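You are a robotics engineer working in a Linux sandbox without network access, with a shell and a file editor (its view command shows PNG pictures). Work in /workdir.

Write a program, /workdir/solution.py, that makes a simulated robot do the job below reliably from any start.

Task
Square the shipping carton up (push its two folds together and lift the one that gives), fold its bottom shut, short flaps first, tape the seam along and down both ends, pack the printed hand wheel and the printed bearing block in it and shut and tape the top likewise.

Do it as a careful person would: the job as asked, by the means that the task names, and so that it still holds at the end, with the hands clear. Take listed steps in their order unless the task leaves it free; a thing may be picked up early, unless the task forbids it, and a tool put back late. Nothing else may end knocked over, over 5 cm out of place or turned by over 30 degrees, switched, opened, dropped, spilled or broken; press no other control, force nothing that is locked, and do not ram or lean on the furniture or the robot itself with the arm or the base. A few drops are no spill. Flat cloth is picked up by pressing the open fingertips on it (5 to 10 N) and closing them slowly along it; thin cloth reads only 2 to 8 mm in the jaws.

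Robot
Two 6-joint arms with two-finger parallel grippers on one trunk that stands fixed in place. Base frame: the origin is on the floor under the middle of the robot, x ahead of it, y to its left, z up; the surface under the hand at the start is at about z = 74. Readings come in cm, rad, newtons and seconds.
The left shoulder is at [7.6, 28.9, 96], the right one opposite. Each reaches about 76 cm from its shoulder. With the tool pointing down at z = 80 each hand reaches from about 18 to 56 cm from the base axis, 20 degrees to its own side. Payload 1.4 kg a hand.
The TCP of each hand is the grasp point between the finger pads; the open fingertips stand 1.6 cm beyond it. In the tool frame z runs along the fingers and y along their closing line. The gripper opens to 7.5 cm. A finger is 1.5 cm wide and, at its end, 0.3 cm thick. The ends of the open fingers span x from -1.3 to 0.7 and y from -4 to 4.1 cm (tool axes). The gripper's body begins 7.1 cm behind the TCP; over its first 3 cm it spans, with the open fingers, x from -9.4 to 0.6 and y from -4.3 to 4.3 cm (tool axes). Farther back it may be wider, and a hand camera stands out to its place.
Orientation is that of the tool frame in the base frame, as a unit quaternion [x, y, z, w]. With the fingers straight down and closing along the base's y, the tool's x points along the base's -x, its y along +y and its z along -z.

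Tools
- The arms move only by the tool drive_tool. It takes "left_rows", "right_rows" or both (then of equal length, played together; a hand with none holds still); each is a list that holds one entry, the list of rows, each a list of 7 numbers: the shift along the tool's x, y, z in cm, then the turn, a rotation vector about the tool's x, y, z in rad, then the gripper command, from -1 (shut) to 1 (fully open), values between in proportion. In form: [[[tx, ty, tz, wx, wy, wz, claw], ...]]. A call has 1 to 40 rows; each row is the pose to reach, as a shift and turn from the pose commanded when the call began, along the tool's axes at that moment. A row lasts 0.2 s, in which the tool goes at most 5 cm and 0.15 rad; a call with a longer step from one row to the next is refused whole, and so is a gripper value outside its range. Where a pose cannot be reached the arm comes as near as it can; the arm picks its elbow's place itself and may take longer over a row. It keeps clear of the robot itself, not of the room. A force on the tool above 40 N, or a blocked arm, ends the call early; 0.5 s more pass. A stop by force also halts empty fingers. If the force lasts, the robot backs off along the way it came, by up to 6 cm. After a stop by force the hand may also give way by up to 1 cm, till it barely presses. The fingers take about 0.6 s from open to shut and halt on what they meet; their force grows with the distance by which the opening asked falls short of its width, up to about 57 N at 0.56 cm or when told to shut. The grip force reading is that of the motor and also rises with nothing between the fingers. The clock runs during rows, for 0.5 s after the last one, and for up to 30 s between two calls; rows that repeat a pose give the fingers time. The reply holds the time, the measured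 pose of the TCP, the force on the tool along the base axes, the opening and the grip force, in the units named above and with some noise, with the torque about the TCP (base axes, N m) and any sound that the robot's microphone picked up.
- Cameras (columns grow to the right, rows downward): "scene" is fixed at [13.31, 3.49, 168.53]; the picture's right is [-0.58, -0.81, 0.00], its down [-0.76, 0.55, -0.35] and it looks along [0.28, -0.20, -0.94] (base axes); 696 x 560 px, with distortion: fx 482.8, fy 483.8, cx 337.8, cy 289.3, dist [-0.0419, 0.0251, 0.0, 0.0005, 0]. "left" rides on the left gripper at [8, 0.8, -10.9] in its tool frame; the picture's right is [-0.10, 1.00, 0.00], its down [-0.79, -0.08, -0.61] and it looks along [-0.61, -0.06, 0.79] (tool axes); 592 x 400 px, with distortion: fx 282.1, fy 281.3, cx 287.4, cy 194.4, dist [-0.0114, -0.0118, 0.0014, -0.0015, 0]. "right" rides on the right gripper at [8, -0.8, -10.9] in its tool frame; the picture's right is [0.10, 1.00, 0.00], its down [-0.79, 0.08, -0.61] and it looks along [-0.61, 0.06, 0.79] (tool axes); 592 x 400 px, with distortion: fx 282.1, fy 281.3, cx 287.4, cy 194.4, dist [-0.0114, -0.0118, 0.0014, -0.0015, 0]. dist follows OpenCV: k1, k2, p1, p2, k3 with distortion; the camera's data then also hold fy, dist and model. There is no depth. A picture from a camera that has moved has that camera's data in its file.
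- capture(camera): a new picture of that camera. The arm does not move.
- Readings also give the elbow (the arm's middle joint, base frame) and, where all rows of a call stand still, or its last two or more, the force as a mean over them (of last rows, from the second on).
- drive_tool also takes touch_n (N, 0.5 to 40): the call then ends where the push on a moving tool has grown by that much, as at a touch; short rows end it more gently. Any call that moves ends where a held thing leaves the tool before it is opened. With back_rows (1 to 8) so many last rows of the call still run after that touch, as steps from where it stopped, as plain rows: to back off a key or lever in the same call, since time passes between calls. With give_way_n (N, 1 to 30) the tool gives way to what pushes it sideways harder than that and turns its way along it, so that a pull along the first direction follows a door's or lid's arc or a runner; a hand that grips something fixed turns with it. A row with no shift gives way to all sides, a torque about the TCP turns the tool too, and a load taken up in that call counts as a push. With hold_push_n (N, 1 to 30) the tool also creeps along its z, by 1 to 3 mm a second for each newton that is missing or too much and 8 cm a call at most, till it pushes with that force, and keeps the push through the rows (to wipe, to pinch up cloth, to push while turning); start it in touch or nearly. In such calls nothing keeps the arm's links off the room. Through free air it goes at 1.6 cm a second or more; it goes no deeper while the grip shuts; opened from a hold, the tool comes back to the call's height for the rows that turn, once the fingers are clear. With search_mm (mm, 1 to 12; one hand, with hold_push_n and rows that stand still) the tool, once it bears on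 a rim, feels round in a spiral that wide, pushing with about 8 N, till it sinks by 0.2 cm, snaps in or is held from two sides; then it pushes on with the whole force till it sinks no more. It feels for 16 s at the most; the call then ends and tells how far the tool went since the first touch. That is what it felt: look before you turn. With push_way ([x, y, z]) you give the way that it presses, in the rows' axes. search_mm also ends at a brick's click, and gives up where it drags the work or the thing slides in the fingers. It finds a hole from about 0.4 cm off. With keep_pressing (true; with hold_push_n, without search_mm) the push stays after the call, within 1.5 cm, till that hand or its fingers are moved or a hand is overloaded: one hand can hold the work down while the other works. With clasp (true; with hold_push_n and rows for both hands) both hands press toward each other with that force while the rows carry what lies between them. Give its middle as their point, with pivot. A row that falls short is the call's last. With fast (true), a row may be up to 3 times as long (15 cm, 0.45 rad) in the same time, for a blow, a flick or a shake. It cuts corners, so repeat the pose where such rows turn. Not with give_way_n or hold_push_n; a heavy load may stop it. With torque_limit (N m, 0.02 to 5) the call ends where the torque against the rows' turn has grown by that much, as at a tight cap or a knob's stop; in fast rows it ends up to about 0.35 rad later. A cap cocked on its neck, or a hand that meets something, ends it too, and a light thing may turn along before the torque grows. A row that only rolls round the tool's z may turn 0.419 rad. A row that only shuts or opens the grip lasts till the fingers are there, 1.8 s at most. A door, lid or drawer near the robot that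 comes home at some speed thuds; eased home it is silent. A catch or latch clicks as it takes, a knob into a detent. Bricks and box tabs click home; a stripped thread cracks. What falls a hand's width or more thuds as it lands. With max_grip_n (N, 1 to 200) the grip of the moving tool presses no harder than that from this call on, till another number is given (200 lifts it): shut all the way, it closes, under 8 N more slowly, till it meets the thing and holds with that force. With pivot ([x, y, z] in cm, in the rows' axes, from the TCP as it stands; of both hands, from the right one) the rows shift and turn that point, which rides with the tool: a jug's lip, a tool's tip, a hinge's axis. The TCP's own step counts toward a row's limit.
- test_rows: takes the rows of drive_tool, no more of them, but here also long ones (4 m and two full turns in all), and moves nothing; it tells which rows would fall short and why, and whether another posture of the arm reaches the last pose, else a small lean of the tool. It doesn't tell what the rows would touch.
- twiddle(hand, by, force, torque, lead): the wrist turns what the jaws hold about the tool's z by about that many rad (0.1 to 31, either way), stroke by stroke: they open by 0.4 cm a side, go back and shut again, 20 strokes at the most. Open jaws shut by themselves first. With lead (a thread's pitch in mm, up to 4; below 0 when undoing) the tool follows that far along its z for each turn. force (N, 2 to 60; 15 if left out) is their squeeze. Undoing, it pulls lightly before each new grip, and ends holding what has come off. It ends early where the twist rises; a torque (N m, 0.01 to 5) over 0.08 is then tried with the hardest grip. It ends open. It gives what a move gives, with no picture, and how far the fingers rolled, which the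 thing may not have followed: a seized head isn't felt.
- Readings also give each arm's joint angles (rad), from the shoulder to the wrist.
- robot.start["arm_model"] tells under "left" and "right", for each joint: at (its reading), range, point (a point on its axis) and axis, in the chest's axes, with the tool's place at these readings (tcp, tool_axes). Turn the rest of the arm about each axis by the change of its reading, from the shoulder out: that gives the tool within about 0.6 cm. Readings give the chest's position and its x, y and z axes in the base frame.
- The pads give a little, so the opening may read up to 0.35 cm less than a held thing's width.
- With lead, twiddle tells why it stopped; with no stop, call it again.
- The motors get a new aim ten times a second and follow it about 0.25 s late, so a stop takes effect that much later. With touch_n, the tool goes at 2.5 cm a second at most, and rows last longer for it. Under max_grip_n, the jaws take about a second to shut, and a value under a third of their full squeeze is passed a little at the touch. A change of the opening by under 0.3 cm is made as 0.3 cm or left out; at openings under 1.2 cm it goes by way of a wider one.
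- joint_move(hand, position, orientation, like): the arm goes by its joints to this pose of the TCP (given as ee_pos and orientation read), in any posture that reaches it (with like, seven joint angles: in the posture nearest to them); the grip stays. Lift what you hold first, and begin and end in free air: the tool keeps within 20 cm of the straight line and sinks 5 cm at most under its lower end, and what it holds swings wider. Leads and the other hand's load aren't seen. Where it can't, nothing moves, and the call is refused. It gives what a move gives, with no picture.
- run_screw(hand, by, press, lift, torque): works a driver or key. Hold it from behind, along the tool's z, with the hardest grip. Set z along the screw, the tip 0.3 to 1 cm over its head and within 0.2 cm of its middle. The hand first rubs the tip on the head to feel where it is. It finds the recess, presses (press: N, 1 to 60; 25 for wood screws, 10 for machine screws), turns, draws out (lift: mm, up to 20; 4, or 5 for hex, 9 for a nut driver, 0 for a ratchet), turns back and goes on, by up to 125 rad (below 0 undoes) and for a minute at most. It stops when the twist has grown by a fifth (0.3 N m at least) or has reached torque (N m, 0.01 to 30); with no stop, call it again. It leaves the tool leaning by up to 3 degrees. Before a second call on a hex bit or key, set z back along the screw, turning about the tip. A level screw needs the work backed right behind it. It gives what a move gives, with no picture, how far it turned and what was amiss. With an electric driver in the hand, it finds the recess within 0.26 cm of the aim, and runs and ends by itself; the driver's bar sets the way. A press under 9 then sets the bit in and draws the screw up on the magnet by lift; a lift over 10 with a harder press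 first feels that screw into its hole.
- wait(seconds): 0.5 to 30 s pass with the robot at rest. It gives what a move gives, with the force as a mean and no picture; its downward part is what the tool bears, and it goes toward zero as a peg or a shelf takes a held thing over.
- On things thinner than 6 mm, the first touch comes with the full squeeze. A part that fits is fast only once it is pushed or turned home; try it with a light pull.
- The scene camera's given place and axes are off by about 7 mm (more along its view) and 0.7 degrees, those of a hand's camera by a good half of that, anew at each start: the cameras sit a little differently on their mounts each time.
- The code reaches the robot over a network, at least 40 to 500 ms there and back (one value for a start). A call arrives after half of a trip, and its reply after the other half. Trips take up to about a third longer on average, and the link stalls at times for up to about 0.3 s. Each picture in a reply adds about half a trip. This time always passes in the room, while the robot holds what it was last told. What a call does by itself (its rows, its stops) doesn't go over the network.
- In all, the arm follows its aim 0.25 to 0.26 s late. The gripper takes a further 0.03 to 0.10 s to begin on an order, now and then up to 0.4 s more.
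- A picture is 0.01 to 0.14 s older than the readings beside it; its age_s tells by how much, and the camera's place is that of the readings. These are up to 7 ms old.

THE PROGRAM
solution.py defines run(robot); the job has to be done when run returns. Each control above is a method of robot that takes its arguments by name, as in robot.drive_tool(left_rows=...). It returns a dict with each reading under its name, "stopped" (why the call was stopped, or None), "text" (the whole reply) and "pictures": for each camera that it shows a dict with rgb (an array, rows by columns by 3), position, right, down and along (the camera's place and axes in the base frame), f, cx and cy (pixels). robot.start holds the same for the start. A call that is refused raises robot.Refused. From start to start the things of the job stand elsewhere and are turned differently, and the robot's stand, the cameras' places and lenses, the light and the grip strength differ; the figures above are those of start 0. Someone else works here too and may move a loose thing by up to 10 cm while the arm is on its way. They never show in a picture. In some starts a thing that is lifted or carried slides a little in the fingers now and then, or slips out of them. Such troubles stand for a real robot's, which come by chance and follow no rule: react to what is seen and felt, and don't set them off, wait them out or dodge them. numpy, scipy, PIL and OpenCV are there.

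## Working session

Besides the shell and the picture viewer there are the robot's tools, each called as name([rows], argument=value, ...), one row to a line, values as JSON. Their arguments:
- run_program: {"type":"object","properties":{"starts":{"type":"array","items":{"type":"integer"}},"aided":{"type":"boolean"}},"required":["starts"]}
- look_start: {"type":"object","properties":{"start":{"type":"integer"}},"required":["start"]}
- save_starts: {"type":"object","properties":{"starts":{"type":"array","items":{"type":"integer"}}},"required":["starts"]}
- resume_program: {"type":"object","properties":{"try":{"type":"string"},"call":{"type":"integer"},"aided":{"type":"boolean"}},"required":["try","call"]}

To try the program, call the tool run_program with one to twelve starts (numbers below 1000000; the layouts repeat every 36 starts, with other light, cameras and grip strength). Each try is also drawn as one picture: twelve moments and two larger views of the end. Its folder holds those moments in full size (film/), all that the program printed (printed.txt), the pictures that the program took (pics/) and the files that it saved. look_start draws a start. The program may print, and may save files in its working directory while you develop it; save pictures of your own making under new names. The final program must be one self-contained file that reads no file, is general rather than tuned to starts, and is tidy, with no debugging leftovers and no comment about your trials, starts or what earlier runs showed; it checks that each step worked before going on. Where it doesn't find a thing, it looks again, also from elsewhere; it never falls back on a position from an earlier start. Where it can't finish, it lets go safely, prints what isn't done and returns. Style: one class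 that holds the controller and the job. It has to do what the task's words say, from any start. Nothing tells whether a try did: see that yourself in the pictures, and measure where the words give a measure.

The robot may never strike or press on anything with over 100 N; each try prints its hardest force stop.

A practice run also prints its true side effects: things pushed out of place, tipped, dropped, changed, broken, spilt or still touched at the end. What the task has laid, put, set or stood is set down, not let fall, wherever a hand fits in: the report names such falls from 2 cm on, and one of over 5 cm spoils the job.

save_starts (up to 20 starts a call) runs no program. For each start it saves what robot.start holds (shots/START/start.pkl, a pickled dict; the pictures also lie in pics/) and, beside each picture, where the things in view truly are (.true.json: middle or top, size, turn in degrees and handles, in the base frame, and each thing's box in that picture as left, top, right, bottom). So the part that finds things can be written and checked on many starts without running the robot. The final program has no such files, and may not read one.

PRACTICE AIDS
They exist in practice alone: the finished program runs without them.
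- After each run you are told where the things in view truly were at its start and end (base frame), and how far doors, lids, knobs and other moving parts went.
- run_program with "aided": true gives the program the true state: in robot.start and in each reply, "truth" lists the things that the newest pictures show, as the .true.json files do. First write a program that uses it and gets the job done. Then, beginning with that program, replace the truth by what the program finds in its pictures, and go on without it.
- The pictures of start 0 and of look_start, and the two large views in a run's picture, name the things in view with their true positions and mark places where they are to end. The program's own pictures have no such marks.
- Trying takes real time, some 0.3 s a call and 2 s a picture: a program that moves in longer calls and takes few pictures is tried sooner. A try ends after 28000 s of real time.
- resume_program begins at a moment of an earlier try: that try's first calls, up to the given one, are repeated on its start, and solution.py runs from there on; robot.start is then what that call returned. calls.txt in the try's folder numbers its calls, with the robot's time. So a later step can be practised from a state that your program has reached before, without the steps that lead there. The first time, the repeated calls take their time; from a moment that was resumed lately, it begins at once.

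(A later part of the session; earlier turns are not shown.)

```bash
cd /workdir && ls && wc -l src/*.py dev/*.py && cat src/1_geo.py
```

```text
__pycache__
dev
pics
runs
shots
solution.py
src
start0
   248 src/1_geo.py
   172 src/2_ctrl.py
    36 src/3_see.py
   499 src/4_steps.py
   266 src/5_tape.py
   260 dev/base.py
    18 dev/build.py
   156 dev/devx.py
    26 dev/dry.py
    81 dev/dry2.py
     8 dev/e1.py
    13 dev/e10.py
    22 dev/e11.py
    25 dev/e12.py
    23 dev/e13.py
    15 dev/e14.py
    30 dev/e15.py
    22 dev/e16.py
    33 dev/e17.py
    13 dev/e18.py
    32 dev/e19.py
    23 dev/e2.py
    27 dev/e20.py
    16 dev/e21.py
     9 dev/e2b.py
    17 dev/e2c.py
    18 dev/e2d.py
    21 dev/e3.py
    14 dev/e3b.py
    21 dev/e3c.py
    13 dev/e4.py
    22 dev/e5.py
    18 dev/e6.py
    16 dev/e7.py
    16 dev/e8.py
    15 dev/e9.py
     8 dev/ed.py
    23 dev/edges.py
     5 dev/env.py
     9 dev/film.py
    18 dev/last.py
    21 dev/lay.py
    19 dev/lg.py
    17 dev/mk.py
    11 dev/mont.py
   443 dev/old_steps_lean.py
    29 dev/s1.py
    20 dev/s2.py
    21 dev/s3.py
     9 dev/s4.py
    14 dev/top.py
    27 dev/x1.py
    17 dev/x2.py
  2975 total
"""Squares up a flat shipping carton, shuts and tapes its bottom, packs two printed parts and shuts and tapes the top.

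Lengths are in cm, forces in N, angles in degrees (joint angles in rad). A pose is (position, axes) in the base frame.
"""
import re
from collections import namedtuple
from itertools import product

import cv2
import numpy as np
from scipy.spatial.transform import Rotation as Rot


def V(*numbers):
    return np.array(numbers, float)


def unit(v):
    return np.asarray(v, float) / np.linalg.norm(v)


def sin(angle):
    return np.sin(np.radians(angle))


def cos(angle):
    return np.cos(np.radians(angle))


def wrap(angle, period=360):
    return (angle + period / 2) % period - period / 2


def heading(angle):
    return V(cos(angle), sin(angle), 0)


def azimuth(v):
    return np.degrees(np.arctan2(v[1], v[0]))


def spin(axis, rad):
    """Rotation matrices about a coordinate axis, one for each angle."""
    i, j = (axis + 1) % 3, (axis + 2) % 3
    R = np.zeros(np.shape(rad) + (3, 3))
    R[..., axis, axis] = 1
    R[..., i, i] = R[..., j, j] = np.cos(rad)
    R[..., j, i] = np.sin(rad)
    R[..., i, j] = -R[..., j, i]
    return R


def Rx(angle):
    return spin(0, np.radians(angle))


def Ry(angle):
    return spin(1, np.radians(angle))


def Rz(angle):
    return spin(2, np.radians(angle))


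def frame(z, x):
    """Axes with this z, and with an x as near to the given one as can be."""
    z = unit(z)
    x = unit(x - z * (z @ x))
    return np.column_stack([x, np.cross(z, x), z])


def leaning(toward, tilt):
    """Fingers that point down and lean toward a level direction, with the camera under them."""
    return frame(toward * sin(tilt) - Z * cos(tilt), -toward)


def between(a, b, share):
    turn = Rot.from_matrix(a[1].T @ b[1]).as_rotvec()
    return a[0] + share * (b[0] - a[0]), a[1] @ Rot.from_rotvec(share * turn).as_matrix()


def apart(a, b):
    """Distance and angle (rad) between two poses."""
    return np.linalg.norm(a[0] - b[0]), np.arccos(np.clip((np.trace(a[1].T @ b[1]) - 1) / 2, -1, 1))


def box_distance(points, box):
    centre, R, half = box
    d = np.abs((points - centre) @ R) - half
    return np.linalg.norm(np.maximum(d, 0), axis=-1) + np.minimum(d.max(-1), 0)


X, Y, Z = np.eye(3)
DOWN = leaning(X, 0)
TABLE = 74.0

# The arms. The left one is the mirror image of the right one.
HANDS = ("left", "right")
SIDE = {"left": 1.0, "right": -1.0}
OTHER = {"left": "right", "right": "left"}
SHOULDER = V(6, -30, 96)
LOW = V(-2.583, -1.536, 0.035, -1.536, 0.035, -2.059)
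HIGH = V(3.019, 2.059, 3.054, 1.536, 3.107, 2.059)
STIFFNESS = V(296, 320, 320, 8.8, 8.8, 8.8)  # N m per rad, from the command to the true joint
FLEX = 0.25  # give that the readings don't show, as a share of that which they show
TIP = V(0, 0, 1.6)
TRUNK = (V(2, 0, 60), np.eye(3), V(15, 45, 29))
POST, POST_RADIUS = V(-6.4, 0), 5.5
# Balls (x, y, z, radius) that cover the upper arm, the forearm, the wrist, the hand and a shut finger.
BALLS = [np.array(balls, float) for balls in (
    [(0, 0, 7, 5), (0, 0, 13, 4.5), (0, 0, 19, 4.5), (0, 0, 26.4, 5.5)],
    [(4, 0, 5, 5), (10, 0, 6, 4), (15, 0, 6, 3.8), (20, 0, 6, 3.8), (24.5, 0, 6, 4.5)],
    [(3.7, 0, 3, 4.2), (7.4, 0, 0, 3.8), (7.4, 0, 6, 3.8)],
    [(-4.4, 0, -13.5, 3.4), (-4.4, 0, -10.3, 3.2), (-8.2, 0, -9, 2), (-1.5, 2.4, -7.5, 2.3), (-1.5, -2.4, -7.5, 2.3),
     (-4.5, 2.6, -7.5, 2.2), (-4.5, -2.6, -7.5, 2.2), (-7.4, 2.4, -7.2, 2.3), (-7.4, -2.4, -7.2, 2.3),
     (0.5, 0, -12.3, 1.5), (3, 0, -12.3, 1.5), (5.5, 0, -12.3, 1.5), (8.4, -0.8, -12.2, 2.2)],
    [(0, 0.2, 0.9, 0.8), (-0.4, 0.4, -0.7, 1.2), (-1.2, 0.7, -2.6, 1.7), (-1.2, 1.1, -5, 1.8), (-3.4, 1.1, -4.4, 1.8),
     (-6.6, 1.1, -5.9, 1.8)])]
RADII = np.concatenate([balls[:, 3] for balls in BALLS + BALLS[-1:]])
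CAMERA_BALL = sum(map(len, BALLS[:4])) - 1


def links(hand, q):
    """Frames of upper arm, forearm, wrist and tool for joint angles of shape (..., 6)."""
    q = np.moveaxis(np.asarray(q, float), -1, 0)
    R0 = spin(2, q[0])
    p1, R1 = SHOULDER + R0 @ V(2, 0, 0), R0 @ spin(1, q[1])
    p2, R2 = p1 + R1 @ V(0, 0, 26.4), R1 @ spin(1, q[2] - np.pi / 2)
    p3, R3 = p2 + R2 @ V(24.5, 0, 6), R2 @ spin(1, q[3])
    R4 = R3 @ spin(2, np.pi / 2 - q[4]) @ spin(0, q[5]) @ Ry(90)
    p4 = p3 + R3 @ V(7.4, 0, 0) + R4 @ V(4.4, 0, 16.63)
    mirror = V(1, -SIDE[hand], 1)
    return [(p * mirror, R * np.outer(mirror, mirror)) for p, R in ((p1, R1), (p2, R2), (p3, R3), (p4, R4))]


def forward(hand, q):
    return links(hand, q)[-1]


def inverse(hand, pose):
    """Joint angles for a pose, and the room (rad) that is left to their limits: below 0 it is out of reach."""
    mirror = V(1, -SIDE[hand], 1)
    p, R = pose[0] * mirror, pose[1] * np.outer(mirror, mirror)
    wrist = p - R @ V(4.4, 0, 16.63) - SHOULDER
    q1 = np.arctan2(wrist[1], wrist[0])
    A = spin(2, -q1) @ R
    yaw = np.arcsin(np.clip(A[1, 2], -1, 1))
    pitch = (np.arctan2(-A[2, 2], A[0, 2]) + np.pi / 2) % (2 * np.pi) - np.pi / 2
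    B = (spin(1, pitch) @ spin(2, yaw)).T @ A
    out, up = np.hypot(*wrist[:2]) - 2 - 7.4 * np.cos(pitch), wrist[2] + 7.4 * np.sin(pitch)
    upper, fore, span = 26.4, np.hypot(24.5, 6), np.hypot(out, up)
    bend = np.arccos(np.clip((span ** 2 - upper ** 2 - fore ** 2) / (2 * upper * fore), -1, 1))
    q2 = np.arctan2(out, up) - np.arctan2(fore * np.sin(bend), upper + fore * np.cos(bend))
    q3 = bend + np.arctan2(6, 24.5)
    q = V(q1, q2, q3, pitch - q2 - q3 + np.pi / 2, np.pi / 2 - yaw, np.arctan2(B[2, 1], B[1, 1]))
    return q, min((q - LOW).min(), (HIGH - q).min(), (upper + fore - span) / 10)


def pushing(hand, pose, *loads):
    """The command under which the soft arm rests at this pose and exerts the loads: (point in tool axes, force)."""
    q = inverse(hand, pose)[0]
    p, R = forward(hand, q + 1e-5 * np.vstack([np.zeros(6), np.eye(6)]))
    for point, force in loads:
        moved = p + R @ point
        q = q + (moved[1:] - moved[0]) @ force * 1e3 / STIFFNESS
    return forward(hand, q)


def touching(hand, place, R, force=(0, 0, 0), tip=TIP):
    """The command that puts the fingertips at a place, pushing with a force."""
    pose = (place - R @ tip, R)
    return pushing(hand, pose, (tip, force)) if np.any(force) and inverse(hand, pose)[1] > -0.1 else pose


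def arm_balls(hand, q, width, load=None):
    """Middles and radii of the balls that cover an arm and its load (balls in tool axes)."""
    mirror = V(1, -SIDE[hand], 1)
    finger = BALLS[4][:, :3] + V(0, width / 2, 0)
    tool = [BALLS[3][:, :3] * mirror, finger, finger * V(1, -1, 1)] + ([] if load is None else [load[:, :3]])
    local = [balls[:, :3] * mirror for balls in BALLS[:3]] + [np.vstack(tool)]
    middles = [p[..., None, :] + points @ np.swapaxes(R, -1, -2) for (p, R), points in zip(links(hand, q), local)]
    return np.concatenate(middles, -2), RADII if load is None else np.r_[RADII, load[:, 3]]


# The carton. Its axes run along the long walls, across them and from bottom to top. Shear is the angle between
# the walls; flaps are the angles of the bottom short, bottom long, top short and top long flaps (90 is shut).
Carton = namedtuple("Carton", "centre axes shear flaps")
LONG, SHORT, WALL, FLAP, BOARD = 10.68, 7.68, 4.8, 7.6, 0.35
LYING = np.column_stack([Y, Z, X])
BOTTOM_UP = np.column_stack([X, -Y, -Z])


def panels(carton):
    """Corners of the four walls and the eight flaps."""
    across = V(-cos(carton.shear), sin(carton.shear), 0)
    posts = [LONG * a * X + SHORT * b * across for a, b in ((-1, -1), (1, -1), (1, 1), (-1, 1))]
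    flaps = np.broadcast_to(np.reshape(carton.flaps, (2, -1))[:, [1, 0, -1, -2]], (2, 4))
    quads = []
    for k in range(4):
        a, b = posts[k], posts[(k + 1) % 4]
        along, half = unit(b - a), WALL - 0.4 * (k % 2)
        quads.append([a - half * Z, b - half * Z, b + half * Z, a + half * Z])
        for end, angle in zip((-Z, Z), flaps[:, k]):
            c, d = a + 0.3 * along + half * end, b - 0.3 * along + half * end
            out = FLAP * (cos(angle) * end + sin(angle) * np.cross(Z, along))
            quads.append([c, d, d + out, c + out])
    return carton.centre + np.array(quads) @ carton.axes.T


def resting(place, axes, shear, flaps):
    """A carton that rests on the table."""
    carton = Carton(V(place[0], place[1], 0), axes, shear, V(*flaps))
    return carton._replace(centre=carton.centre + Z * (TABLE + BOARD / 2 - panels(carton)[..., 2].min()))


def carton_box(carton):
    local = (panels(carton).reshape(-1, 3) - carton.centre) @ carton.axes
    low, high = local.min(0) - BOARD / 2, local.max(0) + BOARD / 2
    return carton.centre + carton.axes @ (low + high) / 2, carton.axes, (high - low) / 2


# Loose things lie at a middle and a yaw. The gun's axes run to its nose, to the left of that and up as it lies.
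Thing = namedtuple("Thing", "centre yaw")
PARTS = ("block", "wheel")
SIZE = {"block": V(7.2, 2.8, 3.4), "wheel": V(5.1, 5.1, 3.0), "gun": V(30.7, 12.5, 5.8)}
GUN_BALLS = np.array([(3.6, 0.75, 0, 6), (-13, -1.85, 0, 3), (-9, -1.85, 0, 3), (-4.5, -1.85, 0, 3),
                      (10.3, -2.5, 0, 3), (13.6, -4, 1.4, 2.2), (13.6, -4, -1.4, 2.2)])
GUN_GRIP = V(-6.5, -1.85, -0.5)
GUN_HOLD = Ry(-10) @ DOWN @ Rz(180)  # the tool's axes in the gun's while taping
GUN_WEIGHT, GUN_MIDDLE = 4.3, V(1.5, 0, 0)
ROLLER, ROLLER_RADIUS = V(14.15, -5.05, 0), 1.2
REACH = LONG + 2.2  # from the carton's middle to the roller on an end wall
# The roller's outermost places (along, beside and over the seam) and the gun's pitch there.
FAR_WAY = ((7.5, -14, -3, 86), (15, 0, -3, 88), (13, 0, -5.2, 88), (13.5, 0, 3, 86), (7.6, 0, 1.2, 82))
NEAR_WAY = ((-7.7, 0, 1.2, 48), (-14.5, 0, -1, 36), (-13, 0, -5.2, 36))
ASIDE = (0, 0.8, -0.8, 1.5, -1.5)  # where to try beside the seam if the tape doesn't take


def thing_balls(name, thing):
    balls = {"gun": GUN_BALLS, "wheel": np.array([(0, 0, -0.5, 2.8)]),
             "block": np.array([(-2, 0, -0.5, 2.1), (0, 0, 0, 2), (2, 0, -0.5, 2.1)])}[name]
    return np.column_stack([thing.centre + balls[:, :3] @ Rz(thing.yaw).T, balls[:, 3]])


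class Trouble(Exception):
    """A step did not go as it should."""
```

```bash
cd /workdir && cat src/2_ctrl.py src/3_see.py
```

```text
class Job:
    def __init__(self, robot):
        self.robot, self.now = robot, robot.start
        self.aim = {hand: self.reading(hand) for hand in HANDS}
        self.width = {hand: 7.5 for hand in HANDS}
        self.load = {hand: None for hand in HANDS}
        self.random = np.random.default_rng(0)
        self.heard = ""
        self.edge, self.side = 20.0, 30.0  # the table's near and left edges
        self.foot, self.end = 55.0, 30.0  # the leaflet's foot and its left end
        self.carton, self.things, self.gun_home, self.stands = None, {}, None, {}
        self.trim, self.offset = np.zeros(3), np.zeros(3)  # of the roller: command against reading, reading against truth

    # ---------------------------------------------------------------- controller

    def reading(self, hand):
        return V(*self.now[hand + "_ee_pos"]), Rot.from_quat(self.now[hand + "_orientation"]).as_matrix()

    def joints(self, hand):
        """Joint angles, with the give that the motors don't read."""
        read, told = inverse(hand, self.reading(hand))[0], inverse(hand, self.aim[hand])[0]
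        return read + FLEX * np.clip(read - told, -0.3, 0.3)

    def pose(self, hand):
        return forward(hand, self.joints(hand))

    def tip(self, hand):
        p, R = self.pose(hand)
        return p + R @ TIP

    def play(self, rows, **options):
        """Drives the hands through rows of (pose, opening)."""
        if any(inverse(hand, pose)[1] < -0.02 for hand in rows for pose, _ in rows[hand]):
            raise Trouble("a pose is out of reach")
        self.heard = ""
        for first in range(0, max(map(len, rows.values())), 40):
            batch = {hand: rows[hand][first:first + 40] for hand in rows}
            call = {}
            for hand in batch:
                p0, R0 = self.aim[hand]
                call[hand + "_rows"] = [[
                    [*map(float, R0.T @ (p - p0)), *map(float, Rot.from_matrix(R0.T @ R).as_rotvec()),
                     float(np.clip(width / 3.75 - 1, -1, 1))] for (p, R), width in batch[hand]]]
            self.now = self.robot.drive_tool(**call, **options)
            self.heard += "".join(line for line in self.now["text"].split("\n") if "heard" in line)
            missed = [float(cm) + 10 * float(rad) for cm, rad in re.findall(r"short by (\S+) cm and (\S+) rad", self.now["text"])]
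            cut_short = self.now["stopped"] or max(missed, default=0) > 2.5 and "a pose was out of reach"
            for hand in batch:
                self.aim[hand] = self.reading(hand) if cut_short else batch[hand][-1][0]
                self.width[hand] = batch[hand][-1][1]
            if cut_short:
                raise Trouble(cut_short)

    def follow(self, ways, speed=2.0, turn=0.11, hold=1, **options):
        """Moves the hands in step along straight lines. A way is a list of poses, each with an opening or without."""
        last = {hand: (*self.aim[hand], self.width[hand]) for hand in ways}
        rows = {hand: [] for hand in ways}
        for stops in zip(*ways.values()):
            goal = {hand: (*stop, last[hand][2])[:3] for hand, stop in zip(ways, stops)}
            count = max(1, *[int(np.ceil(max(apart(last[hand], goal[hand]) / V(speed, turn)))) for hand in ways])
            for hand, share in product(ways, np.arange(1, count + 1) / count):
                width = last[hand][2] + share * (goal[hand][2] - last[hand][2])
                rows[hand].append((between(last[hand], goal[hand], share), width))
            last = goal
        self.play({hand: row + row[-1:] * hold for hand, row in rows.items()}, **options)

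    def shifted(self, hand, shift):
        return self.aim[hand][0] + shift, self.aim[hand][1]

    def grip(self, width, *hands, force=200):
        self.play({hand: [(self.aim[hand], width)] * 5 for hand in hands}, max_grip_n=force)
        return min(self.now[hand + "_width"] for hand in hands)

    def wait(self, seconds):
        self.now = self.robot.wait(seconds=seconds)

    # ---------------------------------------------------------------- free moves

    def clearance(self, hand, q, width=None, without=(), other=None):
        """Room between an arm at these joint angles and everything else; other is the other arm's joint angles."""
        middles, radii = arm_balls(hand, q, self.width[hand] if width is None else width, self.load[hand])
        slope = unit(V(1, 0, -0.5))
        room = [np.where(middles[..., 0] > self.edge - radii, middles[..., 2] - TABLE, 99),
                np.max([(V(self.foot, 0, TABLE) - middles) @ slope, middles[..., 2] - 101, middles[..., 1] - self.end], 0),
                np.where(np.arange(len(radii)) < 4, 99, box_distance(middles, TRUNK)),
                np.linalg.norm(middles[..., :2] - POST, axis=-1) - POST_RADIUS]
        if self.carton and "carton" not in without:
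            room.append(box_distance(middles, carton_box(self.carton)))
        balls = [thing_balls(name, thing) for name, thing in self.things.items() if name not in without]
        for ball in balls:
            room.append((np.linalg.norm(middles[..., None, :] - ball[:, :3], axis=-1) - ball[:, 3]).min(-1))
        if "arm" not in without:
            second = OTHER[hand]
            there, sizes = arm_balls(second, self.joints(second) if other is None else other, self.width[second],
                                     self.load[second])
            room.append((np.linalg.norm(middles[..., None, :] - there[..., None, :, :], axis=-1) - sizes).min(-1) - 1)
        body = np.linalg.norm(middles[..., None, 12:, :] - middles[..., :6, None, :], axis=-1) - radii[:6, None]
        stretch = (middles[..., 10, 0] - 6) * np.cos(q[..., 0]) - (SIDE[hand] * middles[..., 10, 1] - 30) * np.sin(q[..., 0])
        return np.min([(np.min(room, 0) - radii).min(-1), (body - radii[12:]).min((-1, -2)) + 1.5, stretch - 8], 0)

    def route(self, hand, start, goal, other):
        """Joint angles from start to goal, closely spaced, that keep clear of everything."""
        def line(a, b):
            return np.linspace(a, b, int(np.abs(b - a).max() / 0.04) + 2)

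        def free(a, b):
            q = line(a, b)
            need = np.min([room + growth * np.abs(q - end).max(-1) for room, end in zip(ends, (start, goal))], 0)
            return (self.clearance(hand, q, other=other) >= np.minimum(need, margin)).all()

        ends = self.clearance(hand, np.array([start, goal]), other=other) - 0.3
        for margin, growth in ((3.0, 10), (1.5, 4), (0.3, 0)):
            trees = [[(start, None)], [(goal, None)]]
            for attempt in range(250):
                near = (start, goal, (start + goal) / 2)[attempt // 2 % 3]
                via = near + self.random.normal(0, 1, 6) * self.random.uniform(0.1, 0.8)
                via = np.clip(via, LOW + 0.05, HIGH - 0.05) if attempt else start
                nodes = [min(tree, key=lambda node: np.abs(node[0] - via).sum()) for tree in trees]
                joined = [free(node[0], via) for node in nodes]
                if all(joined):
                    corners = [via]
                    for node in nodes:
                        corners.reverse()
                        while node:
                            corners.insert(0, node[0])
                            node = node[1]
                    corners.reverse()
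                    for _ in range(0 if attempt == 0 else 12):
                        dense = np.vstack([line(a, b) for a, b in zip(corners, corners[1:])])
                        owner = np.concatenate([[k] * len(line(*corners[k:k + 2])) for k in range(len(corners) - 1)])
                        i, j = sorted(self.random.integers(len(dense), size=2))
                        if owner[i] < owner[j] and free(dense[i], dense[j]):
                            corners = corners[:owner[i] + 1] + [dense[i], dense[j]] + corners[owner[j] + 1:]
                    return np.vstack([line(a, b) for a, b in zip(corners, corners[1:])])
                for tree, node, fits in zip(trees, nodes, joined):
                    if fits:
                        tree.append((via, node))
        raise Trouble("there is no free way for the " + hand + " arm")

    def travel(self, goals, speed=4.0):
        """Takes the hands through free air to their goals: poses, each with an opening or without."""
        if any(inverse(hand, goal)[1] < 0 for hand, goal in goals.items()):
            raise Trouble("a pose is out of reach")
        at = {hand: np.clip(inverse(hand, self.aim[hand])[0], LOW + 0.01, HIGH - 0.01) for hand in HANDS}
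        ends = {hand: inverse(hand, goal)[0] for hand, goal in goals.items()}
        order = sorted(goals, key=lambda hand: -min(3, self.clearance(hand, ends[hand], other=at[OTHER[hand]])))
        rows, steps = {}, {}
        for hand in order:
            q = self.route(hand, at[hand], ends[hand], at[OTHER[hand]])
            at[hand] = ends[hand]
            poses = list(zip(*forward(hand, q)))
            effort = np.cumsum([0] + [max(apart(a, b) / V(speed, speed / 32)) + 1e-9 for a, b in zip(poses, poses[1:])])
            marks = np.linspace(0, effort[-1], int(effort[-1]) + 2)[1:]
            steps[hand] = np.column_stack([np.interp(marks, effort, joint) for joint in q.T])
        count = max(map(len, steps.values()))
        padded = {hand: np.vstack([q] + [q[-1:]] * (count - len(q))) for hand, q in steps.items()}
        together = len(goals) == 2 and self.clearance("left", padded["left"], other=padded["right"]).min() >= min(
            2, self.clearance("left", padded["left"][[0, -1]], other=padded["right"][[0, -1]]).min() - 0.3)
        for hand in order:
            rows[hand] = [(pose, self.width[hand]) for pose in zip(*forward(hand, (padded if together else steps)[hand]))]
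            rows[hand] += [(rows[hand][-1][0], (*goals[hand], self.width[hand])[2])]
        for group in [order] if together else [[hand] for hand in order]:
            self.play({hand: rows[hand] for hand in group})

    def ease(self, hand, poses, width=None, without=("carton", "arm")):
        """How well an arm gets to these poses: at 1 it has room to spare, under 0 it can't."""
        solved = [inverse(hand, pose) for pose in poses]
        reach = min(room for _, room in solved) / 0.15
        if reach < 0:
            return reach - 1
        return min(reach, (self.clearance(hand, np.array([q for q, _ in solved]), width, without).min() + 0.8) / 0.8, 1)

    # ---------------------------------------------------------------- seeing

    def sight(self, hand, q, targets):
        """Room between an arm and the scene camera's lines of sight to the targets."""
        middles, radii = arm_balls(hand, q, self.width[hand], self.load[hand])
        eye = V(*self.robot.start["pictures"]["scene"]["position"]) if self.eye is None else self.eye
        rays = (targets - eye) / np.linalg.norm(targets - eye, axis=1)[:, None]
        offset = middles - eye
        off_line = np.sqrt(np.maximum((offset ** 2).sum(-1)[..., None] - np.maximum(offset @ rays.T, 0) ** 2, 0))
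        return (off_line.min(-1) - radii).min(-1)

    def look(self, targets=None):
        """Takes the arms out of the view of the targets and gives the scene camera's picture."""
        if targets is None:
            targets = panels(self.carton).reshape(-1, 3)
        goals = {}
        for hand in HANDS:
            now = self.joints(hand)
            if self.sight(hand, now, targets) > 1.5:
                continue
            poses = [(V(6, 30 * SIDE[hand], height) + reach * heading(SIDE[hand] * swing),
                      Rz(SIDE[hand] * swing) @ leaning(X, tilt))
                     for swing, reach, height, tilt in product(range(-15, 106, 15), (24, 32, 42), (86, 98), (0, 30))]
            poses = [pose for pose in poses if inverse(hand, pose)[1] > 0.1]
            q = np.array([inverse(hand, pose)[0] for pose in poses])
            merit = (np.minimum(self.sight(hand, q, targets), 4) + 10 * np.minimum(self.clearance(hand, q, without=("arm",)) - 4, 0)
                     - np.abs(q - now).max(1) - 0.3 * np.abs(q - now).sum(1))
            goals[hand] = poses[np.argmax(merit)]
        if goals:
            self.travel(goals)
        return self.capture("scene")

    def capture(self, camera):
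        self.now = {**self.now, **self.robot.capture(camera=camera)}
        return self.now["pictures"][camera]
```

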